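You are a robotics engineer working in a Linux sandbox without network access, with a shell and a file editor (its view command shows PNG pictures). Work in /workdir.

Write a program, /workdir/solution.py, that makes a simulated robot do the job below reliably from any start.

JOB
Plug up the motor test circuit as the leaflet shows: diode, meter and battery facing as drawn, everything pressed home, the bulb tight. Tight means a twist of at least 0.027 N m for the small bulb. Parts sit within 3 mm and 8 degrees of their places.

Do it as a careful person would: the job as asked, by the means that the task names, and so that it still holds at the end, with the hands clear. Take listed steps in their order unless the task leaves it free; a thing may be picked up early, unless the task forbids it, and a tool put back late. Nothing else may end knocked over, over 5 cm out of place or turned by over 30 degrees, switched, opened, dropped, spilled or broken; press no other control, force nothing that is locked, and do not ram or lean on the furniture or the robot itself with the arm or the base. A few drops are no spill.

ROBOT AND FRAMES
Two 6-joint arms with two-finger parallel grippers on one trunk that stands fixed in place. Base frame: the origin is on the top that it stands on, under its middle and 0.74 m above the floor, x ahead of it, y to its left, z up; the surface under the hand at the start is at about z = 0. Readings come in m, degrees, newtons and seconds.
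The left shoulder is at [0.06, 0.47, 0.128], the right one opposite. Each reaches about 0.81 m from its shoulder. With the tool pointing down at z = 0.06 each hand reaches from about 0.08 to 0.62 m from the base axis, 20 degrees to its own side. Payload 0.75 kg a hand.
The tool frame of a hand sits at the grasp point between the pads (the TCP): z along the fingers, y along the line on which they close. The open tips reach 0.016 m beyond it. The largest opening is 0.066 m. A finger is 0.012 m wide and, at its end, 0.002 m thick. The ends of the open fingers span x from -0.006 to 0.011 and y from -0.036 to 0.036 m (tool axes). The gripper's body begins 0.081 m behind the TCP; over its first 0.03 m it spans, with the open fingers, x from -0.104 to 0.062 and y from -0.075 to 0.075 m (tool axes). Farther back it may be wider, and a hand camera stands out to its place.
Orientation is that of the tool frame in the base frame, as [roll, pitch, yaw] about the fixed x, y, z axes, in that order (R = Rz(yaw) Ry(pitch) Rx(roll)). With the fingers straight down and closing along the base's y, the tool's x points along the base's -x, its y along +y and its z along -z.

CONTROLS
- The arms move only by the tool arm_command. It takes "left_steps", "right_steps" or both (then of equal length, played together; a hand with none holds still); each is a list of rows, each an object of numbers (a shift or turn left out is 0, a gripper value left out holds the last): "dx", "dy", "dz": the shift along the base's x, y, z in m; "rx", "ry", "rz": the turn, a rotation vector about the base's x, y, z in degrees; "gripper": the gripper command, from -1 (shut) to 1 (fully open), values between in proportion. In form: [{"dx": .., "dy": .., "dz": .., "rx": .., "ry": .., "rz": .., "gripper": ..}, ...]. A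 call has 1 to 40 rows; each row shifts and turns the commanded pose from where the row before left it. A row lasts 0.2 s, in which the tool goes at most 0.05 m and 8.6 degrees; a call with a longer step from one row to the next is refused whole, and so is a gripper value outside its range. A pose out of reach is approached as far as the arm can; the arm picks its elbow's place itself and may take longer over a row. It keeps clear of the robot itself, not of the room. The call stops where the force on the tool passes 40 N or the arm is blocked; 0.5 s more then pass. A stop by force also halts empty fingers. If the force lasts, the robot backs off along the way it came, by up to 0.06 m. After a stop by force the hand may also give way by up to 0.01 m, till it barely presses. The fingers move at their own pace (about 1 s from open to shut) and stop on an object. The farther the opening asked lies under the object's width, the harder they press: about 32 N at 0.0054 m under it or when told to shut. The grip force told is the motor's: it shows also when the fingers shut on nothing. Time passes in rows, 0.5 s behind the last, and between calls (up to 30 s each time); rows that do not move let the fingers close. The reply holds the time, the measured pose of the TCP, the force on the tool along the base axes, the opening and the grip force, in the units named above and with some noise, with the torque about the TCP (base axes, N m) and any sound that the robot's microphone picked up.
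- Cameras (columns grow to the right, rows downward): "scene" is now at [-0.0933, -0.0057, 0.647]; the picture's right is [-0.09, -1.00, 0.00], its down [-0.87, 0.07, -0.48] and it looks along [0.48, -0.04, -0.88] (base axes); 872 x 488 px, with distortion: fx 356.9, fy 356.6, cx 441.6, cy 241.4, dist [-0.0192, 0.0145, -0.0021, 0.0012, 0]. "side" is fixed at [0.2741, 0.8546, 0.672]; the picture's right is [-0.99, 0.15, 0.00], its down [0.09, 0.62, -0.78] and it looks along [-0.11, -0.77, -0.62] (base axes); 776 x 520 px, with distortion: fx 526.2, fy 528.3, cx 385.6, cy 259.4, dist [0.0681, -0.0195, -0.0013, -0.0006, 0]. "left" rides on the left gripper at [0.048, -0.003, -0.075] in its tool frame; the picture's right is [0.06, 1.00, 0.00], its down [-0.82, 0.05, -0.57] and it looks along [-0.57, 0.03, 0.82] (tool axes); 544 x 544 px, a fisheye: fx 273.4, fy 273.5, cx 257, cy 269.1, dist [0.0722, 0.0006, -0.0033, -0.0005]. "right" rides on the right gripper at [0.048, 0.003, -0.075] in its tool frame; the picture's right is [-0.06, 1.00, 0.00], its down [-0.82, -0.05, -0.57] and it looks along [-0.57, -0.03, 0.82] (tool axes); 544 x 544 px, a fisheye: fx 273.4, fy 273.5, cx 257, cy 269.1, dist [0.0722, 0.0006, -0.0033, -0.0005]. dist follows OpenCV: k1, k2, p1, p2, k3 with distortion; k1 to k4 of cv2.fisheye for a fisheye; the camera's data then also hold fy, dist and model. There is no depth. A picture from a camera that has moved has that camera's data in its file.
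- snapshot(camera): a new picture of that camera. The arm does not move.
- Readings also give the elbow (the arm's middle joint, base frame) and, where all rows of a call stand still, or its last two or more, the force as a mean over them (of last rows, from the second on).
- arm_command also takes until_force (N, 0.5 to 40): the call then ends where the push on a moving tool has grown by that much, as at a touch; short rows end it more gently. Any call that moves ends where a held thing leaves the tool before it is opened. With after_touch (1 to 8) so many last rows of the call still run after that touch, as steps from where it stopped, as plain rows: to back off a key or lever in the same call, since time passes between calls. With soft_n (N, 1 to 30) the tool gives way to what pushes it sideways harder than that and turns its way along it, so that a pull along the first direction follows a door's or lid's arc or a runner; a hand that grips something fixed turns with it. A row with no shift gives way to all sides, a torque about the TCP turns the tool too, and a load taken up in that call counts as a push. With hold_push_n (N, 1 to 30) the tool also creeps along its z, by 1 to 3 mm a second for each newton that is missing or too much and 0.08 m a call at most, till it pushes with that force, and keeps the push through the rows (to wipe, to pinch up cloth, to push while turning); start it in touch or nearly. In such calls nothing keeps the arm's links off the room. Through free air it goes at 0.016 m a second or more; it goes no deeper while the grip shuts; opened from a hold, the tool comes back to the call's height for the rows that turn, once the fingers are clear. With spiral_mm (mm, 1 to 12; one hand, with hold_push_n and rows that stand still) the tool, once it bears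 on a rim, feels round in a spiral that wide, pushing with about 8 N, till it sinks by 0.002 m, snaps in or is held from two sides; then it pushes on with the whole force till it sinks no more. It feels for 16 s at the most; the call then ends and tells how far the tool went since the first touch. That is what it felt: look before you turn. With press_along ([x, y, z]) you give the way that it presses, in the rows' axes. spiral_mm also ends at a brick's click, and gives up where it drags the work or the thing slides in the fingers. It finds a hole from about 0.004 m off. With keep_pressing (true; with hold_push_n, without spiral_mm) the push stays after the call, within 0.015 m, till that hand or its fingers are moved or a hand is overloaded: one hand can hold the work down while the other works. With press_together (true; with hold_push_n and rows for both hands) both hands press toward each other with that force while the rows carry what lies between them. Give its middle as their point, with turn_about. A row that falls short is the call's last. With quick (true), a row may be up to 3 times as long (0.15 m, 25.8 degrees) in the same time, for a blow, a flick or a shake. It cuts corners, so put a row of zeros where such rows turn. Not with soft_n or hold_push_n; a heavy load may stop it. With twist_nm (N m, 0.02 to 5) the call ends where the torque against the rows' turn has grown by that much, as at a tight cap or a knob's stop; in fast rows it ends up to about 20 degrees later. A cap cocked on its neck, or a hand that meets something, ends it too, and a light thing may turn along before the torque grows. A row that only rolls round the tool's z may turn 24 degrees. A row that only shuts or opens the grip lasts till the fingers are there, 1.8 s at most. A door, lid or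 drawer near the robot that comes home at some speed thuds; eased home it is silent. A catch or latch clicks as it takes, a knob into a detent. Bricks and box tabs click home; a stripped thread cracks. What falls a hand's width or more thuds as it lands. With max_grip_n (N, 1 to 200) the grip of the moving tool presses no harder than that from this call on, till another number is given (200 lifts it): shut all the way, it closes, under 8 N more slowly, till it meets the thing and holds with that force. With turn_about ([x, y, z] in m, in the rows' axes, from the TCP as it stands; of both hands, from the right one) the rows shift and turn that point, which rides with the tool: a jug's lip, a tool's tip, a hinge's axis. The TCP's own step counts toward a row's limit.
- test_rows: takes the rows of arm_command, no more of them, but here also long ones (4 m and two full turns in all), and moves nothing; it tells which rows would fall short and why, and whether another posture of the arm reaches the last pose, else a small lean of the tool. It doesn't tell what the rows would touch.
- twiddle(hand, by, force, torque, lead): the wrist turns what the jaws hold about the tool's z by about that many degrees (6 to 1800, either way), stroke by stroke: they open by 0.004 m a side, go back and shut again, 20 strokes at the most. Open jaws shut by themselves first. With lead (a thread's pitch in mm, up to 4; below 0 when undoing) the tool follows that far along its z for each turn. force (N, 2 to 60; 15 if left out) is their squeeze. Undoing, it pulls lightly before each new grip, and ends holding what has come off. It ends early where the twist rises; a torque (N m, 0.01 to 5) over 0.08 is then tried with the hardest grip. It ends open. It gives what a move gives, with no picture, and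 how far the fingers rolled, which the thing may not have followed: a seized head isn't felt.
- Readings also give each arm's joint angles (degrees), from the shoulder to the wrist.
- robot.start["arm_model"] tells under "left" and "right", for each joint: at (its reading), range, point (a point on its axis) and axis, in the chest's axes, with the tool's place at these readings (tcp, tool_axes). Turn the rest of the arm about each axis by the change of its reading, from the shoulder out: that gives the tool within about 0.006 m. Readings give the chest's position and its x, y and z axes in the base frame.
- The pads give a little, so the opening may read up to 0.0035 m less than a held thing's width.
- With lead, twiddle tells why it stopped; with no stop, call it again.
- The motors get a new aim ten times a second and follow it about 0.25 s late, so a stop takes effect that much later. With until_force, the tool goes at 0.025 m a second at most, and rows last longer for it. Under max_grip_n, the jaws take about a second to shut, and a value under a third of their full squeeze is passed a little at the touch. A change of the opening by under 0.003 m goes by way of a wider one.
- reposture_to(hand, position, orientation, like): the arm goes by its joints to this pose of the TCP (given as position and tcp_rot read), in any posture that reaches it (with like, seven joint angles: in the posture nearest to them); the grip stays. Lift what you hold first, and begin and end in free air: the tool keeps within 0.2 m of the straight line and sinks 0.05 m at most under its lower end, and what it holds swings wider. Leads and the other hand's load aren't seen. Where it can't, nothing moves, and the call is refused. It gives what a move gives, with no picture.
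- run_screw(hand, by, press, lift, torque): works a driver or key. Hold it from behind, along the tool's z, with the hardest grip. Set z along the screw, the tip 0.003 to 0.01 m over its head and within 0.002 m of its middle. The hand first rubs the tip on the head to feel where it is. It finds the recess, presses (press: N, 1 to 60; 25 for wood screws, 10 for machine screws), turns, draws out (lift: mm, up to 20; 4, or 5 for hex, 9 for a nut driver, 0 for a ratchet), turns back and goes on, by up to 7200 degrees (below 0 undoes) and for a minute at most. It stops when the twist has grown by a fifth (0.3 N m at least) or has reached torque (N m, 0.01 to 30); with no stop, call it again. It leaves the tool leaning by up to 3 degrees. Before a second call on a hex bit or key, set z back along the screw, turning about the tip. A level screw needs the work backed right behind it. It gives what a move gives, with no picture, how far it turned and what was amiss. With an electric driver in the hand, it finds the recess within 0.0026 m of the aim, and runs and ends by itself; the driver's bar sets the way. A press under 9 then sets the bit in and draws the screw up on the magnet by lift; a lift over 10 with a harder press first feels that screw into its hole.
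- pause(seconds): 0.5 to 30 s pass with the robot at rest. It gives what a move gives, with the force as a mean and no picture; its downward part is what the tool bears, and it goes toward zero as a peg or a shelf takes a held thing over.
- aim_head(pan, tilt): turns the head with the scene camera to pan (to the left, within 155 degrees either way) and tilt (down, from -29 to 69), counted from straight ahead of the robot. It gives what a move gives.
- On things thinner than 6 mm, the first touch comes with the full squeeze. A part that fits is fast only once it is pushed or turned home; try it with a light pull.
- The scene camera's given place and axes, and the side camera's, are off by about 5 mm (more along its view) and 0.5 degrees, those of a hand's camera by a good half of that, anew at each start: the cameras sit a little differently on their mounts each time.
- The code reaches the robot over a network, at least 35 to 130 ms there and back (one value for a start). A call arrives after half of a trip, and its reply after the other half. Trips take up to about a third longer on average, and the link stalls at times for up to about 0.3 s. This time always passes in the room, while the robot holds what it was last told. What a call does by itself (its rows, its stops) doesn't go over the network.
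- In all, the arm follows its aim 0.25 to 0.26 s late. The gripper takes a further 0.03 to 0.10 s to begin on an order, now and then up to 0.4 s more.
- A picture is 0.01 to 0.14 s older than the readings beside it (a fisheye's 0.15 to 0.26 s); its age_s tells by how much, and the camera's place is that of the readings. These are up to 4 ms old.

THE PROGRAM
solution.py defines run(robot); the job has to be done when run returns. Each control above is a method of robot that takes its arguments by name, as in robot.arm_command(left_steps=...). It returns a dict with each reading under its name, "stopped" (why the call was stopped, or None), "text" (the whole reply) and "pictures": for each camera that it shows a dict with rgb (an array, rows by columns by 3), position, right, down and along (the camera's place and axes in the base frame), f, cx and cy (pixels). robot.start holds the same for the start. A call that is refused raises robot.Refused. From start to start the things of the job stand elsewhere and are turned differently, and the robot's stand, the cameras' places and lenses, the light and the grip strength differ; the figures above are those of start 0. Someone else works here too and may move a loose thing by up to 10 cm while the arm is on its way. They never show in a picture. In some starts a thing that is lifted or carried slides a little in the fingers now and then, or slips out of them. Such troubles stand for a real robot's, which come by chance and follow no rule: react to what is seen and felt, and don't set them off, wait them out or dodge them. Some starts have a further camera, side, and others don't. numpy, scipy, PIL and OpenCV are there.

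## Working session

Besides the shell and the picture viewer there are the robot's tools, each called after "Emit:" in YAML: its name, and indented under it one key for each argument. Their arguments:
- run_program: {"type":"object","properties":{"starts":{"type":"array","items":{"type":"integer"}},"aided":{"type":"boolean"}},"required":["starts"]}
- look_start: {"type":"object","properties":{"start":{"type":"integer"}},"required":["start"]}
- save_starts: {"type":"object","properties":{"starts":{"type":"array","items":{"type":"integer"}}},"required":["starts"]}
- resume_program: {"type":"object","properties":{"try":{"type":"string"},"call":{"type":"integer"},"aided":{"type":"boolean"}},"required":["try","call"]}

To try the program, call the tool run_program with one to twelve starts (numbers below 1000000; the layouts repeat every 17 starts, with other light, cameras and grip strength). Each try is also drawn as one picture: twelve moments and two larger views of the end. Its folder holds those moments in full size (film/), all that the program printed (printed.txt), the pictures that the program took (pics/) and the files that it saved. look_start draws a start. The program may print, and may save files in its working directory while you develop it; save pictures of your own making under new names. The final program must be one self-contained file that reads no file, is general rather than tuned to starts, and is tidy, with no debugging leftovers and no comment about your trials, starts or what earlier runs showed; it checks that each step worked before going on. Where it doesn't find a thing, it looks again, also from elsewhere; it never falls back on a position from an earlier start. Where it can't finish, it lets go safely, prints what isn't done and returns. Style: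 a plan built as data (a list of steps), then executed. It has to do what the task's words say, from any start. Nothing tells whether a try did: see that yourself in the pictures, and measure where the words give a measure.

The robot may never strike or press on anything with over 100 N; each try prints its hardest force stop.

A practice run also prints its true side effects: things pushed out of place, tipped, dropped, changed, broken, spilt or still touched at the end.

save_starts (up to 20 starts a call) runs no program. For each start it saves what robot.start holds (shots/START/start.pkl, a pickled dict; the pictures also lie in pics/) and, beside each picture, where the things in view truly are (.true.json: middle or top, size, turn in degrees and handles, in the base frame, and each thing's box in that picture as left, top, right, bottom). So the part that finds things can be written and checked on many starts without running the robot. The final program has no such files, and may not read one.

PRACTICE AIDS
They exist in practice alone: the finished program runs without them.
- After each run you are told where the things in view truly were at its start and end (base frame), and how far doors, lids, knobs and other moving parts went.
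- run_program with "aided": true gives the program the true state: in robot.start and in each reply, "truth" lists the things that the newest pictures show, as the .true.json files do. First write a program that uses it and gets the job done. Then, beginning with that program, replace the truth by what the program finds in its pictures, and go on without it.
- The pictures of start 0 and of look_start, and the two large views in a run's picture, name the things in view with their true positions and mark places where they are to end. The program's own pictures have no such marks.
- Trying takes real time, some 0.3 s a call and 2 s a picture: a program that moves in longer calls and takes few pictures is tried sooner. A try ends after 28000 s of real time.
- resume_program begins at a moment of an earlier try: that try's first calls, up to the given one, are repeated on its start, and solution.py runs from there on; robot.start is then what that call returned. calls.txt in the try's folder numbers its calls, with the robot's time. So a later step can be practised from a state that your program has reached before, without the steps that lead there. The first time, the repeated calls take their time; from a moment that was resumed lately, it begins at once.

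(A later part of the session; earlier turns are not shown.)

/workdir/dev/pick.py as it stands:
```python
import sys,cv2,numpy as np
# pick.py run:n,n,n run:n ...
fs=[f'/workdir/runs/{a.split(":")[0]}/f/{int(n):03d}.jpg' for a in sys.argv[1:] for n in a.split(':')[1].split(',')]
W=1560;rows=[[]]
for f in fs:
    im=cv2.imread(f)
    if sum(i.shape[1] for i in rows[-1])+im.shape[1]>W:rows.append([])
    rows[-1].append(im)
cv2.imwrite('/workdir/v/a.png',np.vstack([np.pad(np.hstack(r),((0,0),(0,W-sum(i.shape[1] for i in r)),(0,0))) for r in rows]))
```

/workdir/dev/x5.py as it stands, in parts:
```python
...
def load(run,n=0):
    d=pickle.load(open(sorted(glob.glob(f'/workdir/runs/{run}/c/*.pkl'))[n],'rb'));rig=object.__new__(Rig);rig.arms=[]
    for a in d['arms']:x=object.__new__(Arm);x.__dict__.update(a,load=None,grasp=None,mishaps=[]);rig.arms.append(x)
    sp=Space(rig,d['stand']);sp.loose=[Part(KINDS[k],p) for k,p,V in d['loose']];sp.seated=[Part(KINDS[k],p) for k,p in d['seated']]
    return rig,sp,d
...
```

```bash
cd /workdir/dev && cat src/58_survey.py src/40_vision.py
```

```text
# ---------------------------------------------------------------- finding parts

class Survey:
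    """Pictures of the table laid flat on it and blended, to pick out the spots that have a part's colour."""
    PITCH = 2 * MM

    def __init__(self, views):
        self.views = views
        self.points = level_grid(-0.02 * X, 0.3, 0.58, self.PITCH)
        shape = self.points.shape[:2]
        floors = np.max([top * (FIXTURE.gaps(self.points[::2, ::2] + (top - MM) * Z) < 0) for top in (12 * MM, BOARD_TOP)], 0)
        self.points[..., 2] = cv2.blur(cv2.resize(floors, shape[::-1]), (5, 5)) + 14 * MM
        total, weights = np.zeros(self.points.shape), np.zeros(shape)
        for view in views:
            sight = view.eye - self.points
            sharpness = view.focus[0] * sight[..., 2] ** 2 / np.linalg.norm(sight, axis=-1) ** 3
            weight = view.grid_shows(self.points, 4) * sharpness ** 3
            total += weight[..., None] * view.colours(self.points)
            weights += weight
        self.seen = weights > 0
        self.tone = tones(total / (weights[..., None] + 1))
        self.usual = commonness(self.tone, self.seen)

    def spots(self, kind):
        """Points that look like the part from afar, each with a score, the likeliest first."""
        odds = colour_odds(self.tone, self.usual, kind.colour)
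        odds = cv2.GaussianBlur(np.float32(np.maximum(odds + 1, 0) * self.seen), (0, 0), 1)
        filled = cv2.morphologyEx(odds, cv2.MORPH_CLOSE, np.ones((5, 5)))
        span = round((2 * kind.body.radius + 25 * MM) / self.PITCH)
        large = np.maximum(*[cv2.morphologyEx(filled, cv2.MORPH_OPEN, np.ones(bar)) for bar in ((1, span), (span, 1))])
        scores = cv2.GaussianBlur(np.maximum(odds - large, 0), (0, 0), 0.3 * kind.girth / self.PITCH)
        peaks = (scores >= cv2.dilate(scores, np.ones((11, 11)))) & (scores > 0.05)
        order = np.argsort(-scores[peaks])
        return self.points[peaks][order], scores[peaks][order]

    def likeness(self, kind, point):
        """How well the two best views of a point agree with the part lying there."""
        views = [view for view in self.views if view.shows(level_grid(point, 0.015, 0.015, 0.015)[::2, ::2].reshape(-1, 3)).all()]
        views.sort(key=lambda view: np.linalg.norm(view.eye - point) / view.focus[0] / unit(view.eye - point)[2] ** 0.5)
        return Search(kind, views[:2], point, FIXTURE).resting_poses(np.arange(-12, 13, 3) * MM)[2].max() if views else 0.0

    def leads(self, kind, taken):
        """The points outside the taken solid at which the part may lie, and a score for each."""
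        points, scores = self.spots(kind)
        free = np.minimum(taken.gaps(points), taken.gaps(points * [1, 1, 0] + 4 * MM * Z)) > 4 * MM
        free &= scores > 0.15 * scores[free].max(initial=0)
        return [(point, self.likeness(kind, point) + 25 * score) for point, score in zip(points[free][:20], scores[free])]


# ---------------------------------------------------------------- pictures

# Means of log(red / green), log(blue / green) and log(brightness / the board's), then the
# spreads in saturation, in hue and in brightness.
COLOURS = {
    "black": ((0.015, -0.01, -1.14), (0.08, 0.025, 0.23)),
    "white": ((0.005, -0.01, -0.03), (0.05, 0.02, 0.27)),
    "steel": ((0.005, -0.01, -0.45), (0.1, 0.04, 0.36)),
    "brass": ((0.12, -0.33, -0.52), (0.08, 0.03, 0.36)),
    "cream": ((0.03, -0.12, -0.17), (0.04, 0.018, 0.26)),
    "blue": ((-0.3, 0.36, -0.85), (0.16, 0.04, 0.26)),
    "purple": ((0.21, 0.42, -0.8), (0.13, 0.04, 0.3)),
    "green": ((-0.44, -0.33, -0.75), (0.15, 0.06, 0.24)),
    "lime": ((-0.55, -0.46, -0.58), (0.11, 0.035, 0.22)),
    "teal": ((-0.47, 0.0, -0.65), (0.16, 0.05, 0.24)),
    "yellow": ((0.18, -0.82, -0.58), (0.18, 0.04, 0.25)),
    "red": ((0.68, -0.06, -0.96), (0.18, 0.06, 0.3)),
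    "orange": ((0.54, -0.39, -0.6), (0.13, 0.04, 0.24)),
    "label": ((0.49, -0.38, -0.54), (0.28, 0.07, 0.3)),
}


def tones(rgb):
    red, green, blue = np.log(np.moveaxis(rgb, -1, 0) + 0.07)
    return np.stack([red - green, blue - green, np.log(rgb.mean(-1) + 0.07)], -1)


def density(tone, colour):
    mean, spread = (np.float32(v) for v in COLOURS[colour])
    c, s = unit(mean[:2])
    squares = np.sum(((tone - mean) @ np.float32([[c, -s, 0], [s, c, 0], [0, 0, 1]]) / spread) ** 2, -1)
    return (1 + squares / 8) ** -5.5 / (14 * spread.prod())


def commonness(tone, around):
    """How common each pixel's colour is among the pixels around."""
    low, step, count = np.array([-1.1, -1.3, -2.2]), np.array([0.04, 0.04, 0.06]), 56
    cells = np.clip((tone - low) / step, 0, count - 1).astype(int) @ [count * count, count, 1]
    tally = np.bincount(cells[around], minlength=count ** 3).reshape((count,) * 3).astype(np.float32)
    return np.float32(gaussian_filter(tally, 0.7).ravel()[cells] / max(around.sum(), 1) / step.prod() + 0.3)


def colour_odds(tone, usual, colour):
    return np.float32(np.minimum(np.log(density(tone, colour) / usual + 0.05), 3))


def sample(image, places):
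    """The image's values at these (column, row) places."""
    rows = np.float32(places).reshape(len(places), -1, 2)
    return cv2.remap(image, rows, None, cv2.INTER_LINEAR).reshape(places.shape[:-1] + image.shape[2:])


class View:
    """A picture, the pose of its camera and the solids that may be in the way of it."""

    def __init__(self, picture, camera, white, blockers=(), slack=0.7 * MM):
        self.rgb, self.camera, self.white = picture["rgb"], camera, np.float32(white)
        self.blockers, self.slack = blockers, slack
        self.focus = np.array([picture["f"], picture.get("fy", picture["f"])])
        self.centre = np.array([picture["cx"], picture["cy"]])
        self.bend = np.r_[picture.get("dist", ()), np.zeros(5)]
        self.fisheye = picture.get("model") == "fisheye"

    @property
    def eye(self):
        return self.camera[:3, 3]

    def pixels(self, points, camera=None):
        x, y, z = np.moveaxis(apply(inverse(self.camera if camera is None else camera), points), -1, 0)
        k = self.bend
        if self.fisheye:
            radius = np.maximum(np.hypot(x, y), 1e-9)
            off = np.arctan2(radius, z)
            gain = off * np.polyval([k[3], k[2], k[1], k[0], 1], off * off) / radius
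            u, v = x * gain, y * gain
        else:
            x, y = x / np.maximum(z, 1e-3), y / np.maximum(z, 1e-3)
            square = x * x + y * y
            gain = np.polyval([k[4], k[1], k[0], 1], square)
            u = x * gain + 2 * k[2] * x * y + k[3] * (square + 2 * x * x)
            v = y * gain + 2 * k[3] * x * y + k[2] * (square + 2 * y * y)
        return np.stack([u, v], -1) * self.focus + self.centre

    def shows(self, points, margin=1.0 * MM):
        """Whether the points lie in the picture with nothing known in front of them."""
        pixels = self.pixels(points)
        free = np.all((pixels > 3) & (pixels < np.array(self.rgb.shape[1::-1]) - 4), -1)
        free &= unit(points - self.eye) @ self.camera[:3, 2] > np.cos((53 if self.fisheye else 60) * DEG)
        for solid in self.blockers:
            free &= solid.hits(self.eye, points, margin).min(-1) > 1
        return free

    def colours(self, points):
        """The colours seen at a grid of points, the board's white being 1."""
        return cv2.remap(self.rgb, self.pixels(points).astype(np.float32), None, cv2.INTER_CUBIC) / self.white

    def grid_shows(self, points, stride, margin=2 * MM):
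        free = self.shows(points[stride // 2::stride, stride // 2::stride], margin).astype(np.uint8)
        return cv2.resize(free, points.shape[1::-1], interpolation=cv2.INTER_NEAREST) > 0


def placed(view, camera):
    other = copy.copy(view)
    other.camera = camera
    other.blockers = [solid.at(camera @ inverse(view.camera)) for solid in view.blockers]
    return other


class Patch:
    """The part of a view round a point, as a plain camera aimed at that point would show it."""
    PITCH = 0.33 * MM

    def __init__(self, view, point, radius):
        self.view = view
        self.frame = pose(axes_from(point - view.eye, view.camera[:3, 1]), view.eye)
        depth = np.linalg.norm(point - view.eye)
        self.focus = depth / self.PITCH
        self.half = int((radius + 22 * MM) / self.PITCH)
        steps = np.arange(-self.half, self.half + 1) * self.PITCH
        across, down = np.meshgrid(steps, steps)
        points = apply(self.frame, np.stack([across, down, np.full_like(down, depth)], -1))
        rgb = view.colours(points)
        self.light = cv2.GaussianBlur(rgb ** 2.2, (0, 0), 0.7)
        self.free = view.grid_shows(points, 5)
        self.tone = tones(cv2.GaussianBlur(rgb, (0, 0), 1.0))
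        self.usual = commonness(self.tone, self.free & (np.hypot(across, down) > radius + 3 * MM))
        self.known = {}

    def odds(self, colour):
        """For each pixel, the log odds that it shows this colour and not the surroundings."""
        if colour not in self.known:
            self.known[colour] = colour_odds(self.tone, self.usual, colour) * self.free
        return self.known[colour]

    @cached_property
    def edge_odds(self):
        """For eight directions, one image under the other: the log odds of an edge near each pixel."""
        light = cv2.GaussianBlur(self.light, (0, 0), 0.8)
        gx, gy = (cv2.Sobel(light, cv2.CV_32F, *order, scale=0.25) for order in ((1, 0), (0, 1)))
        slope = np.sqrt(np.sum(gx * gx + gy * gy, -1))
        way = 0.5 * np.arctan2(2 * np.sum(gx * gy, -1), np.sum(gx * gx - gy * gy, -1))
        here = np.indices(slope.shape)[::-1].transpose(1, 2, 0)
        step = np.stack([np.cos(way), np.sin(way)], -1)
        peak = (slope >= sample(slope, here + step)) & (slope > sample(slope, here - step))
        contrast = slope / (2.6 * light.mean(-1) + 0.05)
        strength = peak * contrast ** 2 / (contrast ** 2 + 0.1 ** 2)
        near = [cv2.GaussianBlur(np.float32(strength * np.cos(way - k * np.pi / 8) ** 12), (0, 0), 2.6) for k in range(8)]
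        return np.vstack([np.log(0.3 + 5 * np.minimum(6.5 * n, 1)) * self.free for n in near])

    def blobs(self, kind):
        """For each pixel, how much of the part's chief colours lies round it."""
        odds = np.maximum.reduce([self.odds(colour) for colour in kind.chief_colours])
        return cv2.GaussianBlur(np.clip(odds, -1, 2), (0, 0), kind.girth / 3 / self.PITCH)

    def pixels(self, local):
        return local[..., :2] * (float(self.focus) / local[..., 2:]) + self.half


# ---------------------------------------------------------------- measuring a part

def quick_scores(body, patches, rotations, places, moves=np.zeros((1, 3)), edges=True, stride=1):
    """How well the body agrees with the pictures, for many poses and many shifts of each."""
    points, _, piece, _ = (a[::stride] for a in body.skin)
    colours = body.colours[piece]
    scores = np.zeros((len(rotations), len(moves)), np.float32)
    for patch in patches:
        toward = np.einsum("nji,nj->ni", rotations, patch.view.eye - places) - body.middle
        sight = np.argmax(toward @ SIGHTS.T, 1)
        local = inverse(patch.frame)
        turned, origins = np.float32(local[:3, :3] @ rotations).transpose(0, 2, 1), np.float32(apply(local, places))
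        slides = np.float32(patch.pixels(origins.mean(0) + moves @ local[:3, :3].T) - patch.pixels(origins.mean(0)))
        pixels = patch.pixels(np.float32(points) @ turned + origins[:, None])
        areas = 0.06 * stride * body.exposure[sight, ::stride]
        layers = [(patch.odds(c), pixels[:, colours == c], areas[:, colours == c]) for c in set(colours)]
        if edges:
            sketch = body.sketches[sight]
            pixels = patch.pixels(sketch[..., :3] @ turned + origins[:, None])
            out = sketch[..., 3:6] @ turned
            pixels[..., 1] += np.round(np.arctan2(out[..., 1], out[..., 0]) * 8 / np.pi) % 8 * len(patch.free)
            layers.append((patch.edge_odds, pixels, sketch[..., 6]))
        for image, pixels, weights in layers:
            for i, slide in enumerate(slides):
                scores[:, i] += np.einsum("ij,ij->i", sample(image, pixels + slide), weights)
    return scores / len(patches)


class Outline:
    """The edges that a body in a given pose shows in a patch, and the edges found near them."""

    def __init__(self, body, place, patch, offset, reach):
        self.patch = patch
        outline = body.outline(apply(inverse(place), patch.view.eye))
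        shown = patch.view.shows(apply(place, outline[0]))
        self.points, out, self.rim, self.length, self.colour = (a[shown] for a in outline)
        if shown.any():
            self.search(place, out, offset, reach)

    def search(self, place, out, offset, reach):
        patch = self.patch
        local = inverse(patch.frame) @ place
        self.start = patch.pixels(apply(local, self.points)) + offset
        along = patch.pixels(apply(local, self.points + 0.3 * MM * out)) + offset - self.start
        self.normal = unit(along)
        steps = np.arange(-reach - 2, reach + 3)
        lines = self.start[:, None] + steps[:, None] * self.normal[:, None]
        side = self.normal[:, None, ::-1] * [1, -1]
        light = sum(sample(patch.light, lines + k * side) for k in (-1.5, 0, 1.5)) / 3
        slope = np.linalg.norm(light[:, 2:] - light[:, :-2], axis=-1)
        before, here, after = slope[:, :-2], slope[:, 1:-1], slope[:, 2:]
        peak = (here >= before) & (here > after)
        self.places = steps[2:-2] + peak * (before - after) / np.minimum(2 * (before - 2 * here + after), -1e-9)
        contrast = here / (2.6 * light[:, 2:-2].mean(-1) + 0.05)
        self.strength = peak * contrast ** 2 / (contrast ** 2 + np.where(self.rim, 0.12, 0.08)[:, None] ** 2)
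        for colour in set(self.colour):
            these = self.colour == colour
            chance = 1 / (1 + np.exp(-sample(patch.odds(colour), lines[these])))
            inside, outside = chance[:, :-4], chance[:, 4:]
            fitting = np.where(self.rim[these, None], (0.15 + inside) * (1.3 - outside), inside * outside)
            self.strength[these] *= np.minimum(fitting, 1) if colour not in ("steel", "label") else 0.3 + 0.5 * fitting

    def misses(self, place, offset):
        """How far each edge found lies from the body's edge, in pixels, and the body's points."""
        seen = apply(inverse(self.patch.frame) @ place, self.points)
        now = np.sum((self.patch.pixels(seen) + offset - self.start) * self.normal, 1)
        return self.places - now[:, None], seen

    def pull(self, place, offset, blur, pivot):
        """Rows of the least squares problem in a shift and a turn about the pivot."""
        misses, seen = self.misses(place, offset)
        weights = self.strength * np.exp(-0.5 * (misses / blur) ** 2)
        total = weights.sum(1)
        target = (weights * misses).sum(1) / (total + 1e-9)
        gradient = np.c_[self.normal, -np.sum(self.normal * seen[:, :2], 1) / seen[:, 2]]
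        gradient = (gradient * self.patch.focus / seen[:, 2:]) @ self.patch.frame[:3, :3].T
        rows = np.c_[gradient, np.cross(apply(place, self.points) - pivot, gradient), self.normal]
        return rows, target, total / (total + 0.15) * self.length * np.where(self.rim, 1, 0.5) / (blur ** 2 * 2)

    def support(self, place, offset):
        """The log odds that these edges are there, and the share of the outline that was found."""
        misses, _ = self.misses(place, offset)
        found = np.max(self.strength * np.exp(-0.5 * (misses / 1.3) ** 2), 1)
        floor = np.where(self.rim & ~np.isin(self.colour, ("steel", "label")), 0.25, 0.6)
        rim = self.length * self.rim
        return self.length @ np.log(floor + 5 * found), rim @ np.minimum(found / 0.3, 1), rim.sum()


@dataclass
class Fit:
    """A pose, the log odds of it by the pictures, and the share of the outline that they show there."""
    place: np.ndarray
    score: float = -np.inf
    share: float = 0.0

    @property
    def merit(self):
        return self.score + 250 * self.share


LOOSE = np.diag(np.r_[[1 / (8 * MM)] * 3, [1 / (25 * DEG)] * 3] ** 2)
COARSE = ((14, (6, 5, 4)), (9, (3.5, 3, 2.2)))
FINE = ((6, (2.2, 1.8, 1.4)), (4, (1.2, 1.0, 1.0)))


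def fit_edges(kind, patches, place, stages=COARSE + FINE, belief=None):
    """Draws a pose onto the edges in the pictures.  A belief is a pose and its firmness."""
    body = kind.body
    expected, firmness = belief or (place, LOOSE)
    offsets = np.zeros((len(patches), 2))
    size = 6 + offsets.size
    outlines = []
    for reach, blurs in stages:
        outlines = [(i, Outline(body, place, patch, offsets[i], reach)) for i, patch in enumerate(patches)]
        outlines = [(i, outline) for i, outline in outlines if len(outline.points)]
        for blur in blurs:
            pivot = apply(place, kind.core)
            error = np.r_[apply(expected, kind.core) - pivot, turn_vector(expected @ inverse(place))]
            normal, right = np.zeros((size, size)), np.zeros(size)
            normal[:6, :6], right[:6] = firmness, firmness @ error
            for i, patch in enumerate(patches):
                own = [6 + 2 * i, 7 + 2 * i]
                normal[own, own] = (Patch.PITCH / patch.view.slack) ** 2
                right[own] = -normal[own, own] * offsets[i]
            for i, outline in outlines:
                rows, target, weight = outline.pull(place, offsets[i], blur, pivot)
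                own = np.r_[:6, 6 + 2 * i, 7 + 2 * i]
                normal[np.ix_(own, own)] += rows.T * weight @ rows
                right[own] += rows.T * weight @ target
            step = np.linalg.solve(normal, right)
            place = shift(pivot) @ nudge(step[:6]) @ shift(-pivot) @ place
            offsets += step[6:].reshape(-1, 2)
    if not outlines:
        return Fit(place)
    odds, found, length = np.sum([outline.support(place, offsets[i]) for i, outline in outlines], 0)
    strain = sum(np.sum((o * Patch.PITCH / p.view.slack) ** 2) for o, p in zip(offsets, patches))
    colours = quick_scores(body, patches, place[None, :3, :3], place[None, :3, 3], edges=False)[0, 0]
    return Fit(place, (odds - 2 * strain) / len(patches) + colours, found / max(length, 1))


def alike(kind, a, b, limit):
    """Whether two rotations differ by less than the limit, but for the part's symmetry."""
    if not kind.symmetry:
        return a[:3, 2] @ b[:3, 2] > np.cos(limit)
    return any(angle(a, b[:3, :3] @ turn(2 * np.pi * i / kind.symmetry * Z)) < limit for i in range(kind.symmetry))


def floors_near(ground, point):
    """The heights of the surfaces that a part near this point may lie on."""
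    spots = point * [1, 1, 0] + lattice([-0.015, 0, 0.015], [-0.015, 0, 0.015], [0])
    return {round(1 - ground.hits(spot + Z, spot[None]).min(), 3) for spot in spots}


def best_shifts(kind, patches, rotations, places, moves):
    scores = quick_scores(kind.body, patches, rotations, places, moves, stride=3)
    return rotations, places + moves[scores.argmax(1)], scores.max(1)


def distinct(kind, rotations, places, scores, count):
    starts = []
    for i in np.argsort(-scores):
        if not any(alike(kind, rotations[i], start, 24 * DEG) for start in starts):
            starts.append(pose(rotations[i], places[i]))
        if len(starts) == count:
            break
    return starts


def firmness(frame, shifts, turns):
    """The firmness of a belief with these spreads, in mm and degrees, along the axes of a frame."""
    axes = np.kron(np.eye(2), frame[:3, :3])
    return axes @ np.diag(1 / np.r_[np.multiply(shifts, MM), np.multiply(turns, DEG)] ** 2) @ axes.T


class Search:
    """The search for the pose of a part that lies on the ground near a point, in any attitude."""

    def __init__(self, kind, views, point, ground):
        self.kind, self.point, self.ground = kind, point, ground.near(point, 0.08)
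        self.patches = [Patch(view, point, kind.reach) for view in views]

    def resting_poses(self, steps):
        """For each way in which the part can lie flat: its rotation, best place and score."""
        kind, found = self.kind, []
        lowest = np.min(kind.body.corners @ kind.resting[:, 2].T, 0)
        for floor in floors_near(self.ground, self.point):
            places = np.c_[self.point[:2] - (kind.resting @ kind.core)[:, :2], floor - lowest]
            found.append(best_shifts(kind, self.patches, kind.resting, places, lattice(steps, steps, [0])))
        return [np.concatenate(column) for column in zip(*found)]

    def leaning_poses(self, steps):
        """The same for the likeliest of all other attitudes, round the spot that has most of the part's colour."""
        kind, points = self.kind, self.point + lattice(steps, steps, steps)
        colour = sum(sample(p.blobs(kind), p.pixels(apply(inverse(p.frame), points))) for p in self.patches)
        blob = points[np.argmax(colour - 100 * (self.ground.gaps(points) < 3 * MM))]
        rotations, places = kind.attitudes, blob - kind.attitudes @ kind.core
        for keep, step in ((500, 3.5 * MM), (150, 2.5 * MM), (None, 1.2 * MM)):
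            moves = step * (lattice(*[[-1, 0, 1]] * 3) if len(rotations) < 600 else np.r_[np.eye(3), -np.eye(3), [0 * Z]])
            rotations, places, scores = best_shifts(kind, self.patches, rotations, places, moves)
            best = np.argsort(-scores)[:keep]
            rotations, places, scores = rotations[best], places[best], scores[best]
        return rotations, places, scores

    def grounded_score(self, fit):
        """The score of a fit, less a penalty if the part would sink into the ground or float above it."""
        gap = self.ground.gaps(apply(fit.place, self.kind.body.cloud)).min()
        return fit.score - min(1.2 * max(abs(gap) / MM - 2, 0) ** 2, 60)

    def settled(self, fit):
        """The fit with the part flat on the ground, if the pictures allow that."""
        kind, ups = self.kind, self.kind.resting[:, 2]
        rolls = not kind.symmetry and abs(fit.place[2, 2]) < 0.3
        up = unit(fit.place[2, :3] * [1, 1, 0]) if rolls else ups[np.argmax(ups @ fit.place[2, :3])]
        core = apply(fit.place, kind.core)
        flat = shift(core) @ pose(turn(np.cross(fit.place[:3, :3] @ up, Z))) @ shift(-core) @ fit.place
        gap = min((apply(flat, kind.body.corners)[:, 2].min() - floor for floor in floors_near(self.ground, core)), key=abs)
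        if up @ fit.place[2, :3] < np.cos(14 * DEG) or abs(gap) > 7 * MM:
            return fit
        flat = shift(-gap * Z) @ flat
        level = fit_edges(kind, self.patches, flat, COARSE[1:] + FINE, (flat, firmness(np.eye(4), (8, 8, 0.25), (0.3, 0.3, 25))))
        level.score += 20
        return max(fit, level, key=lambda f: f.score)

    def best(self):
        kind, steps = self.kind, np.arange(-12, 13, 2) * MM
        starts = distinct(kind, *self.resting_poses(steps), 6) + distinct(kind, *self.leaning_poses(steps), 6)
        fits = [fit_edges(kind, self.patches, start, COARSE[1:] + FINE) for start in starts]
        first = max(fits, key=self.grounded_score).place @ shift(kind.core)
        quarters = [about(axis, k * 90 * DEG) for axis in np.eye(3) for k in (1, 2, 3)]
        fits += [fit_edges(kind, self.patches, first @ quarter @ shift(-kind.core)) for quarter in quarters
                 if not alike(kind, np.eye(4), quarter, DEG)]
        best = max(map(self.settled, sorted(fits, key=self.grounded_score)[-6:]), key=self.grounded_score)
        return Fit(best.place, self.grounded_score(best), best.share)


def refit(kind, views, place, firm):
    """The fit of a part that is believed, so firmly, to be in this pose."""
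    patches = [Patch(view, apply(place, kind.core), kind.reach) for view in views]
    return fit_edges(kind, patches, place, belief=(place, firm))


def swivelled(place, pivot, most):
    """The pose turned both ways about the pivot's y axis, in steps of six degrees."""
    return pivot @ about(Y, np.arange(-most, most + 1, 6) * DEG) @ inverse(pivot) @ place


def search_slid(kind, view, tool, place):
    """The best fit of a held part, supposing that it has slid and turned between the fingers since it had this pose."""
    patches = [Patch(view, apply(place, kind.core), kind.reach + 8 * MM)]
    pivot = place @ about(X, np.pi / 2) if kind is PROPELLER else tool @ shift(TIP - 6 * MM * Z)
    poses, steps = swivelled(place, pivot, 60), np.arange(-12, 13, 2) * MM
    found = best_shifts(kind, patches, poses[:, :3, :3], poses[:, :3, 3], lattice(steps, [0], steps) @ pivot[:3, :3].T)
    starts = [place, pose(place[:3, :3], found[1][len(poses) // 2]), *distinct(kind, *found, 2)]
    fits = [fit_edges(kind, patches, start, belief=(start, firmness(pivot, (3, 1, 3), (2, 6, 2)))) for start in starts]
    return max(fits, key=lambda fit: fit.merit - 1.5 * angle(fit.place, place) / DEG)


def search_offered(kind, own, view, tool, place):
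    """The fit of a part that the other hand's own view shows in this pose.

    The arms may be some millimetres at odds, and the part may be more turned in that hand than its own view tells.
    """
    core, steps = apply(place, kind.core), np.arange(-10, 11) * MM
    patch, poses = Patch(view, core, kind.reach), swivelled(place, pose(tool[:3, :3], core), 36)
    moves = lattice(steps, steps, [0]) @ patch.frame[:3, :3].T
    scores = quick_scores(kind.body, [patch], poses[:, :3, :3], poses[:, :3, 3], moves)

    def fitted(start, move, swivel):
        views = [placed(own, shift(move) @ own.camera), view]
        return refit(kind, views, shift(move) @ start, firmness(tool, [2.5] * 3, (1, swivel, 1)))

    i, j = np.unravel_index(scores.argmax(), scores.shape)
    turned = fitted(poses[i], moves[j], 5)
    fit = max(fitted(place, 0 * Z, 1), fitted(place, moves[scores[len(poses) // 2].argmax()], 1), key=lambda fit: fit.merit)
    return turned if turned.merit > fit.merit + 40 else fit
```

```bash
cd /workdir/dev && python3 pick.py 025_start45:11,13,15,59,107,48,19 
```

```text
(no output)
```

View /workdir/v/a.png

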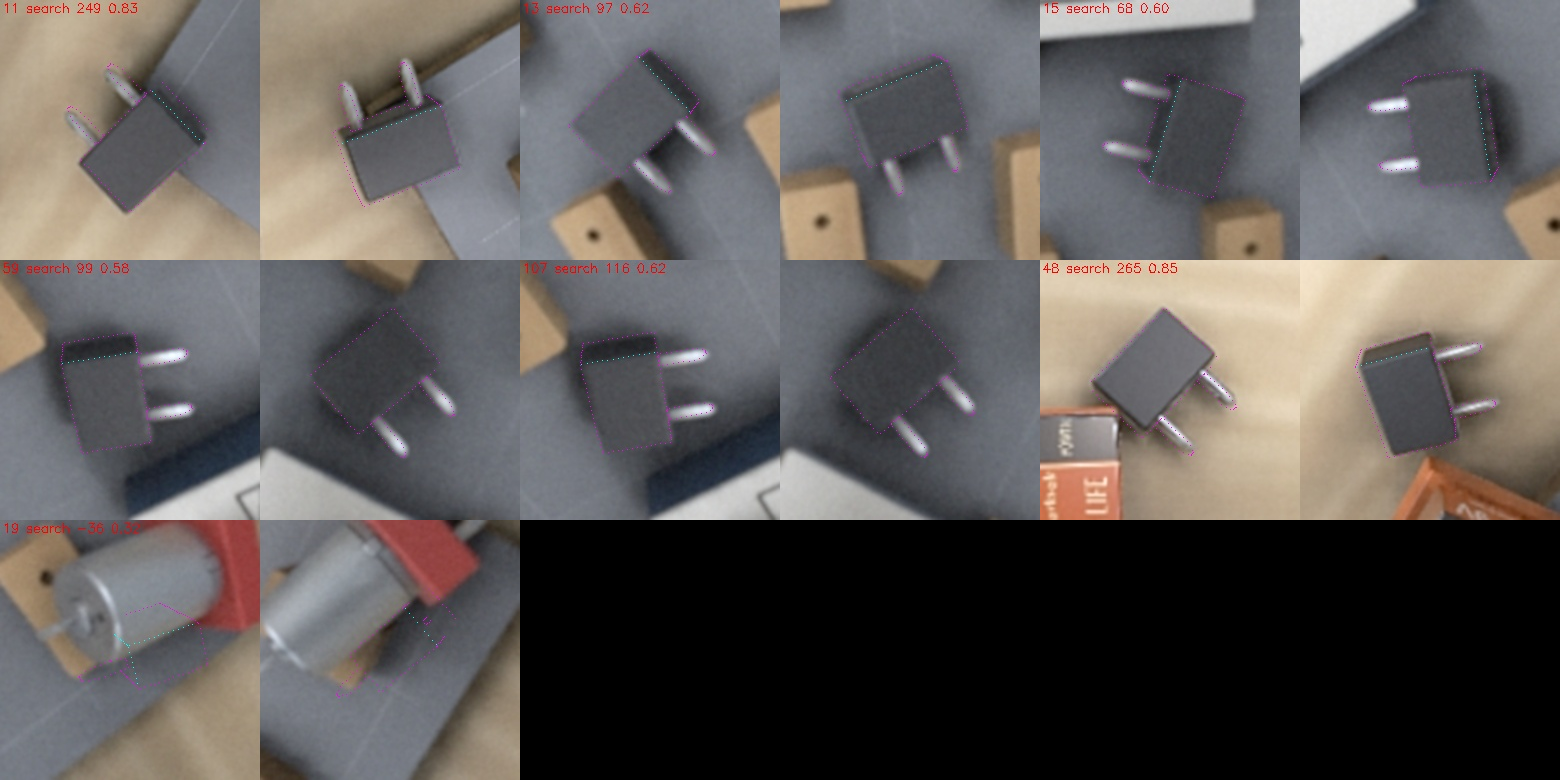

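```bash
cd /workdir/dev && cat > evbel.py <<'E'
import sys,pickle,numpy as np,re,glob
out=[]
for run in sorted(glob.glob('/workdir/runs/02[235]_start*')):
    f=open(f'{run}/calls.pkl','rb');C=[]
    while True:
        try:C.append(pickle.load(f)[2])
        except EOFError:break
    C=[r for r in C if r.get('truth')];B=next(np.array(t['centre']) for r in C for t in r['truth'] if 'board' in t['name'])*[1,1,0]
    for l in open(f'{run}/trace.txt'):
        m=re.match(r'\s*\d+\s+([\d.]+)\s+search #(\d+) (.*) at \[(.*)\] tilt (\d+) score (\S+) share (\S+)',l)
        if not m:continue
        t,n,name,p,sc,sh=float(m[1]),m[2],m[3],np.array(m[4].split(),float),float(m[6]),float(m[7])
        key={'bulb':'small bulb','knob':'knob','speed control':'speed'}.get(name,name)
        T=[x for r in C if abs(r['time']-t)<25 for x in r['truth'] if key in x['name'] and 'board' not in x['name']]
        d=min([np.linalg.norm((np.array(x['centre'])-B)[:2]*1000-p[:2]) for x in T]+[999])
        out.append((name,d<13,sc,sh,sc+250*sh,run[-11:],n,d,p))
pickle.dump(out,open('/workdir/data/bel.pkl','wb'))
for name in sorted({o[0] for o in out}):
    T=sorted([o for o in out if o[0]==name and o[1]],key=lambda o:o[4]);F=sorted([o for o in out if o[0]==name and not o[1]],key=lambda o:-o[4])
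    print(name,len(T),len(F));print('   true ',*['%d/%.2f(%s:%s)'%(o[2],o[3],o[5].replace('_start','s')[-6:],o[6]) for o in T[:7]]);print('   false',*['%d/%.2f(%s:%s)'%(o[2],o[3],o[5].replace('_start','s')[-6:],o[6]) for o in F[:7]])
E
python3 evbel.py
```

```text
battery 38 5
   true  72/0.43(023s28:4) 225/0.67(022s16:4) 246/0.63(022s12:4) 253/0.65(023s33:4) 258/0.68(025s45:4) 323/0.70(023s26:4) 338/0.69(022s14:187)
   false -211/0.26(022s14:4) -217/0.26(022s14:5) -226/0.18(025s37:184) -237/0.12(023s32:4) -286/0.24(022s16:52)
bulb 55 7
   true  -101/0.02(023s27:35) 73/0.70(/022s8:10) 60/0.78(022s14:11) 74/0.75(023s26:10) 87/0.73(/022s9:10) 85/0.75(025s43:10) 116/0.71(/022s7:104)
   false 55/0.51(025s38:11) 57/0.44(022s12:10) 51/0.45(025s41:10) 52/0.43(/022s5:10) 42/0.42(/022s7:10) 33/0.42(023s24:10) 1/0.48(023s22:10)
bulb holder 52 59
   true  -62/0.26(/022s6:105) -57/0.26(/022s6:145) -55/0.28(/022s6:113) -50/0.30(/022s6:88) -39/0.39(/022s6:137) -25/0.34(/022s6:85) -20/0.35(/022s6:119)
   false 31/0.56(/022s6:101) 28/0.57(/022s6:89) 22/0.45(/022s6:111) 5/0.51(/022s6:86) -56/0.58(/022s6:143) -10/0.39(/022s6:133) -14/0.40(/022s6:130)
diode 46 19
   true  187/0.72(023s30:23) 239/0.77(025s38:8) 270/0.67(/022s7:62) 280/0.66(/022s7:8) 268/0.71(022s12:8) 238/0.83(023s31:8) 246/0.81(023s31:31)
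   false -33/0.37(022s10:59) -62/0.36(022s10:8) -60/0.33(022s10:10) -69/0.35(022s10:57) -66/0.30(025s44:10) -67/0.30(025s44:9) -91/0.38(023s27:8)
fuse 35 0
   true  162/0.63(023s30:7) 199/0.91(025s38:7) 271/0.72(023s32:7) 286/0.70(023s24:7) 296/0.68(025s41:7) 276/0.80(023s26:7) 306/0.69(/022s8:7)
   false
knob 31 348
   true  50/0.49(025s44:22) 99/0.72(023s30:20) 129/0.81(025s37:24) 136/0.87(022s13:20) 141/0.90(025s36:18) 151/0.88(023s20:24) 143/0.93(023s27:22)
   false 77/0.72(025s38:16) 90/0.65(023s20:16) 82/0.67(023s19:24) 100/0.59(/022s5:17) 92/0.61(022s16:56) 92/0.61(025s38:14) 73/0.68(025s37:14)
link 211 168
   true  -110/0.15(022s14:58) -106/0.28(/022s9:50) -7/0.33(023s24:16) 4/0.36(025s44:38) -11/0.42(025s45:141) 1/0.49(025s47:44) 33/0.38(/022s7:18)
   false -30/0.72(025s45:119) 27/0.49(023s31:25) 31/0.39(/022s9:150) 15/0.43(025s47:19) 0/0.47(023s30:19) 14/0.40(023s31:17) 34/0.32(025s45:185)
meter 40 2
   true  -79/0.48(022s11:1) 261/0.83(025s44:128) 382/0.77(025s44:100) 408/0.86(/022s5:1) 432/0.90(023s26:1) 433/0.92(/022s9:1) 435/0.92(025s43:1)
   false -319/0.24(025s44:127) -336/0.09(/022s6:1)
motor 1 35
   true  201/0.58(025s38:5)
   false 529/0.85(025s36:5) 507/0.84(025s49:5) 503/0.84(023s32:5) 497/0.84(022s14:6) 486/0.85(/022s9:5) 488/0.84(023s26:5) 484/0.84(025s35:5)
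propeller 59 1
   true  335/0.87(022s16:157) 395/0.87(022s16:166) 402/0.86(025s38:132) 398/0.88(/022s5:153) 404/0.88(022s16:169) 397/0.92(/022s5:147) 417/0.89(022s16:163)
   false -198/0.18(023s26:80)
resistor 35 0
   true  196/0.64(023s32:3) 215/0.65(025s49:3) 261/0.76(025s45:3) 278/0.70(022s16:3) 281/0.69(025s41:3) 279/0.72(/022s7:3) 307/0.69(023s31:3)
   false
speed control 40 2
   true  -150/0.26(025s37:132) 18/0.39(022s12:2) 227/0.93(022s12:108) 290/0.84(023s23:2) 297/0.83(025s45:2) 297/0.87(025s49:2) 304/0.86(025s37:134)
   false -166/0.26(025s37:129) -292/0.06(023s28:2)
```

```bash
cd /workdir && sed -n '/===== set_in knob/,/===== set_in motor/p' runs/025_start34/trace.txt | grep -v "glide\|follow\|spread\|registered" | cut -c1-200; grep "knob" runs/025_start34/trace.txt | head -12 | cut -c1-200
```

```text
628 1087.7 ===== set_in knob 2 3 cpu 117 wall 1978
659 1132.2  leads knob 20 (68,-228):55 (24,-258):39 (86,-284):23 (-50,-346):21 (96,-258):16 (24,-348):12 cpu 2.1
664 1142.2  search #141 link at [  70.7 -232.4   35.1] tilt 90 score -56 share 0.32 cpu 1.3
664 1142.2  search #142 knob at [  71.  -236.2   22.7] tilt 90 score 2 share 0.38 cpu 0.5
669 1150.2  search #143 link at [  73.4 -289.7   23. ] tilt 180 score -15 share 0.30 cpu 1.1
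669 1150.2  search #144 knob at [  73.6 -290.4   22.9] tilt 90 score -12 share 0.33 cpu 0.4
674 1157.9  search #145 link at [  90.4 -264.5   23.1] tilt 180 score -42 share 0.25 cpu 1.4
674 1157.9  search #146 knob at [  91.8 -259.6   22.9] tilt 90 score -7 share 0.33 cpu 0.5
679 1166.5  search #147 link at [  37.  -255.4   27.9] tilt 90 score -48 share 0.33 cpu 1.3
679 1166.5  search #148 knob at [  34.2 -259.6   22.8] tilt 90 score 1 share 0.34 cpu 0.5
709 1205.6  leads knob 20 (22,-260):53 (68,-230):47 (22,256):41 (-32,-322):33 (62,-304):32 (88,-348):31 cpu 2.4
714 1216.0  search #149 link at [ 25.4 248.4  14.5] tilt 56 score -96 share 0.37 cpu 1.2
714 1216.0  search #150 knob at [ 19.7 256.   22.9] tilt 90 score -28 share 0.41 cpu 0.4
719 1224.5  search #151 link at [ -41.6 -329.4    3.2] tilt 31 score -38 share 0.56 cpu 1.3
719 1224.5  search #152 knob at [ -40.9 -316.1   13.4] tilt 80 score -51 share 0.75 cpu 0.5
724 1232.8  search #153 link at [  65.  -292.6   23.1] tilt 180 score -29 share 0.36 cpu 1.1
724 1232.8  search #154 knob at [  70.4 -292.    22.8] tilt 90 score 3 share 0.45 cpu 0.4
729 1240.6  search #155 link at [  95.9 -342.5   28.1] tilt 90 score -9 share 0.43 cpu 1.3
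729 1240.6  search #156 knob at [  93.  -342.    22.8] tilt 90 score 0 share 0.46 cpu 0.5
759 1279.9  leads knob 20 (70,-232):75 (-102,-260):36 (24,-258):35 (66,-302):27 (24,-346):27 (34,254):24 cpu 2.3
764 1290.8  search #157 link at [ -97.6 -262.7   28. ] tilt 90 score -139 share 0.19 cpu 0.9
764 1290.8  search #158 knob at [-101.3 -262.    22.8] tilt 90 score -61 share 0.29 cpu 0.4
769 1298.5  search #159 link at [  22.9 -338.6    9.8] tilt 85 score -61 share 0.48 cpu 1.1
769 1298.5  search #160 knob at [  22.  -341.4   22.8] tilt 90 score -10 share 0.49 cpu 0.4
774 1306.6  search #161 link at [  71.8 -239.6   23. ] tilt 180 score -57 share 0.24 cpu 1.1
774 1306.6  search #162 knob at [  69.9 -232.3   22.9] tilt 90 score -2 share 0.33 cpu 0.4
779 1314.8  search #163 link at [ -45.8 -246.7   11.6] tilt 74 score -98 share 0.29 cpu 1.1
779 1314.8  search #164 knob at [ -49.5 -253.7   22.9] tilt 90 score -22 share 0.31 cpu 0.4
779 1314.8 SETBACK it is not to be found
809 1354.4  leads knob 20 (70,-232):51 (24,-258):38 (66,-302):35 (84,-284):31 (96,-258):20 (92,-348):12 cpu 2.2
814 1364.1  search #165 link at [  68.9 -289.2   16.7] tilt 97 score -48 share 0.36 cpu 1.2
814 1364.1  search #166 knob at [  73.3 -292.    22.9] tilt 90 score 4 share 0.42 cpu 0.4
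819 1373.0  search #167 link at [ 26.3 316.4  19. ] tilt 90 score -38 share 0.35 cpu 1.1
819 1373.0  search #168 knob at [ 27.2 318.2  35.5] tilt 100 score -19 share 0.42 cpu 0.4
824 1379.6  search #169 link at [  74.  -292.8   27.9] tilt 90 score -18 share 0.30 cpu 1.0
824 1379.6  search #170 knob at [  73.  -292.4   22.9] tilt 90 score -1 share 0.37 cpu 0.4
829 1388.1  search #171 link at [  24.1 -217.8   19.1] tilt 90 score -67 share 0.43 cpu 1.2
829 1388.1  search #172 knob at [  29.4 -219.5   19.6] tilt 180 score -41 share 0.53 cpu 0.4
860 1432.2  leads knob 20 (-206,148):256 (68,-230):44 (-30,-322):35 (20,-258):35 (88,-350):24 (26,256):23 cpu 2.2
865 1442.7  search #173 link at [-209.7  143.9   16. ] tilt 90 score -49 share 0.28 cpu 1.0
865 1442.7  search #174 knob at [-209.2  142.4    7.4] tilt 0 score 238 share 0.99 cpu 0.4
865 1442.7  route knob 541 8520 cost 1.1 r/w22/l15/c0.8+0.1/g6.5 r/w22/l15/c0.8+0.1/g6.5
869 1454.3  refit #175 knob moved [-0.2 -1.3 -0.3] [-0.9  0.2 -0.1] score 245 share 0.98
869 1454.3  refit #176 knob moved [-0.2 -0.9 -0.8] [-0.1  0.6 -0.2] score 228 share 0.99
874 1460.3   shut right 200.0 -> 20.9 moved [-0.1  0.1  0.3] [-1.  -0.1  0.1]
876 1462.3  inhand #177 knob True  moved(tool) [-0.1 -0.1 -0.3] [ 0.4  0.5 -0.1] score 182 share 1.00 alt [-0.1 -0.1 -0.1] [ 0.3  1.1 -0. ] -1 sure 0
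878 1467.3  inhand #178 knob True  moved(tool) [ 0.1 -0.1 -0.2] [ 0.2  0.5 -0.1] score 136 share 0.98 alt [ 0.  -0.1 -0.1] [0.1 0.6 0. ] +9 sure 0
884 1474.3   bear right 2 {} - went [ 1.1  3.7 -0.7] [ 1.1 -0.5 -0.1] open 20.9 part z 69.8
885 1482.6    ! arm_command ['the right went: [-0.0033, 0.0085, -0.0153]', 'stopped in row 1 (right hand): sank; the commanded pose is now the measured one']
885 1482.6   bear right 22 {'spiral_mm': 4.0} - went [ -3.1   8.8 -17.9] [ 3.4 -1.4  0.7] open 20.5 part z 51.9
886 1482.6  inhand #179 knob False SLID moved(tool) [ 0.1 -0.1 -0.2] [ 0.2  0.5 -0.1] score -58 share 0.30 alt [1.7 0.1 7.4] [ -0.4 -10.2  -0.1] +156 sure 0
886 1482.6 SETBACK it did not go in
888 1484.4  inhand #180 knob False  moved(tool) [-1.6 -0.2 -7.6] [ 0.6 10.7  0. ] score -69 share 0.22 alt [ 2.1 -0.2 -6.5] [0.1 1.  0.2] +141 sure 0
891 1494.7   bear right 2 {} - went [-0.2 -0.  -8.2] [0. 0. 0.] open 20.5 part z 6.8
893 1497.8 SETBACK it is not in the hand as it was
898 1506.1  search #181 link at [-219.5 -167.8   11. ] tilt 180 score -17 share 0.39 cpu 1.0
898 1506.1  search #182 knob at [-219.  -161.2   10.7] tilt 90 score 169 share 0.90 cpu 0.4
898 1506.1  route knob 97 8520 cost 3.9 r/w22/l44/c1.2+1.2/g6.5 r/w22/l45/c1.2+1.5/g6.5
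901 1513.7  refit #183 knob moved [ 0.3  0.  -0.3] [ 0.   0.6 -0.2] score 197 share 0.97
901 1513.7  refit #184 knob moved [ 0.4  0.  -0.5] [ 0.1  1.7 -0.2] score 172 share 0.97
905 1518.8   shut right 200.0 -> 20.9 moved [0. 0. 0.] [ 0.4 -0.5 -0.4]
907 1520.7  inhand #185 knob True  moved(tool) [-0.1 -0.2 -0.5] [ 0.1 -0.5  0.2] score 157 share 0.95 alt [-0.2 -0.2 -0.5] [ 0.1 -1.   0.2] +12 sure 0
909 1526.7  inhand #186 knob True  moved(tool) [-0.  -0.1 -0.7] [-0.3 -0.4 -0.2] score 168 share 0.99 alt [-0.1 -0.1 -0.6] [-0.2 -0.8 -0.2] +1 sure 0
914 1533.1   bear right 2 {} - went [ 1.1  4.1 -0.8] [ 1.6 -0.3  0.1] open 20.9 part z 68.3
915 1543.9    ! arm_command ['the right went: [-0.0031, 0.0062, -0.0073]', 'stopped in row 1 (right hand): sank; the commanded pose is now the measured one']
915 1543.9   bear right 22 {'spiral_mm': 5.1} - went [-2.2  6.3 -8. ] [ 2.9 -1.6  1.6] open 20.2 part z 60.3
916 1543.9  inhand #187 knob True SLID moved(tool) [-6.2  0.1  4.4] [-1.  33.3 -0.5] score 95 share 0.73 alt [-6.2  0.1  4.4] [-1.  33.3 -0.5] -3 sure 0
916 1543.9 SETBACK it did not go in
920 1555.5   bear right 2 {} - went [ 0.2 -0.2 -8. ] [0. 0. 0.] open 20.0 part z 5.7
927 1567.0  search #188 link at [-210.  -162.7   11.2] tilt 179 score -0 share 0.40 cpu 1.0
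927 1567.0  search #189 knob at [-215.7 -160.7   10.8] tilt 90 score 189 share 0.97 cpu 0.5
927 1567.0  route knob 78 8520 cost 5.0 l/w22/l30/c0.8+0.6/g6.5 r/w22/l78/c0.6+0.0/g5.0 r/w22/l0/c0.6+0.0/g6.5
931 1579.2  refit #190 knob moved [-1.3  1.1  0.3] [-0.8  0.2  0.2] score 121 share 0.90
931 1579.2  refit #191 knob moved [-1.2  0.8  0.2] [-0.6  0.2  0.1] score 144 share 0.95
935 1584.5   shut left 200.0 -> 20.7 moved [ 0.3 -0.2  0.2] [-0.1  0.1 -0.1]
937 1586.5  inhand #192 knob True  moved(tool) [ 0.3  0.1 -0.7] [ 0.1 -0.   0.1] score 37 share 0.94 alt [ 0.4  0.1 -0.8] [ 0.1 -0.2  0.1] -1 sure 0
939 1589.4  inhand #193 knob True  moved(tool) [ 0.3  0.1 -0.7] [-0.   0.1 -0.1] score 134 share 0.99 alt [ 0.4  0.1 -0.8] [0.1 0.1 0.1] -1 sure 0
942 1594.2  offered #194 knob moved [-1.4  0.6  0.5] [-0.7 -0.1  1. ] score 144 share 0.94
944 1596.0  offered #195 knob moved [-1.   0.6  0.7] [-0.9 -0.1  0.7] score 142 share 0.95
948 1600.9   shut right 200.0 -> 20.7 moved [0.2 0.3 0.2] [-0.1  0.4  0.8]
951 1603.8  inhand #196 knob True  moved(tool) [ 0.  -0.1  0.2] [0.7 0.2 0. ] score 206 share 1.00 alt [-0.1 -0.1  0.5] [ 0.8  0.3 -0. ] -28 sure 0
954 1612.4  inhand #197 knob True  moved(tool) [-0.  -0.1  0.4] [ 0.6  0.4 -0. ] score 148 share 1.00 alt [-0.2 -0.1  0.9] [ 0.8  1.  -0. ] -14 sure 0
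958 1617.5   bear right 2 {} - went [ 0.6 -0.5 -5.9] [ 0.  -0.1  0. ] open 20.7 part z 65.3
959 1619.6    ! arm_command ['the right went: [0.0001, 0.0001, -0.001]', 'heard: snap', 'stopped in row 1 (right hand): sank; the commanded pose is now the measured one']
959 1619.6   bear right 22 {'spiral_mm': 5.1} snap went [ 0.1 -0.2 -8.2] [ 0.1 -0.1  0. ] open 20.5 part z 57.1
962 1622.3  refit #198 knob moved [ 0.9 -0.6 -0.7] [0.8 0.1 0.3] score 125 share 0.90
962 1622.3  TRUTH board [0.341, -0.001, 0.024] -90.0 link(-56,-35 z22 t0 y90) meter(56,109 z22 t0 y-90) holder(0,36 z22 t0 y90) link(0,109 z22 t1 y90) fuse(-56,37 z22 t0 y-90) diode(56,-36 z22 t2 y-90
962 1622.3 ===== set_in motor 0 1 cpu 189 wall 2824
108 192.2  search #12 knob at [-139.5 -123.6   22.8] tilt 90 score 43 share 0.54 cpu 0.6
113 201.3  search #14 knob at [-127.2 -363.8   22.9] tilt 90 score 75 share 0.64 cpu 0.6
118 211.5  search #16 knob at [-229.3  295.2   11. ] tilt 90 score 50 share 0.55 cpu 0.4
123 220.3  search #18 knob at [ 85.4 170.3  22.9] tilt 90 score -4 share 0.38 cpu 0.5
123 220.3  leads knob 20 (68,-226):38 (22,-258):27 (-50,-346):24 (22,-348):24 (94,-260):11 (64,-306):10 cpu 2.1
128 230.8  search #20 knob at [  72.1 -235.    22.9] tilt 90 score 7 share 0.36 cpu 0.5
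133 238.8  search #22 knob at [  33.8 -259.7   22.8] tilt 90 score 1 share 0.35 cpu 0.5
138 246.5  search #24 knob at [ -49.9 -343.7   22.9] tilt 90 score -25 share 0.30 cpu 0.4
628 1087.7 ===== set_in knob 2 3 cpu 117 wall 1978
659 1132.2  leads knob 20 (68,-228):55 (24,-258):39 (86,-284):23 (-50,-346):21 (96,-258):16 (24,-348):12 cpu 2.1
664 1142.2  search #142 knob at [  71.  -236.2   22.7] tilt 90 score 2 share 0.38 cpu 0.5
669 1150.2  search #144 knob at [  73.6 -290.4   22.9] tilt 90 score -12 share 0.33 cpu 0.4
```

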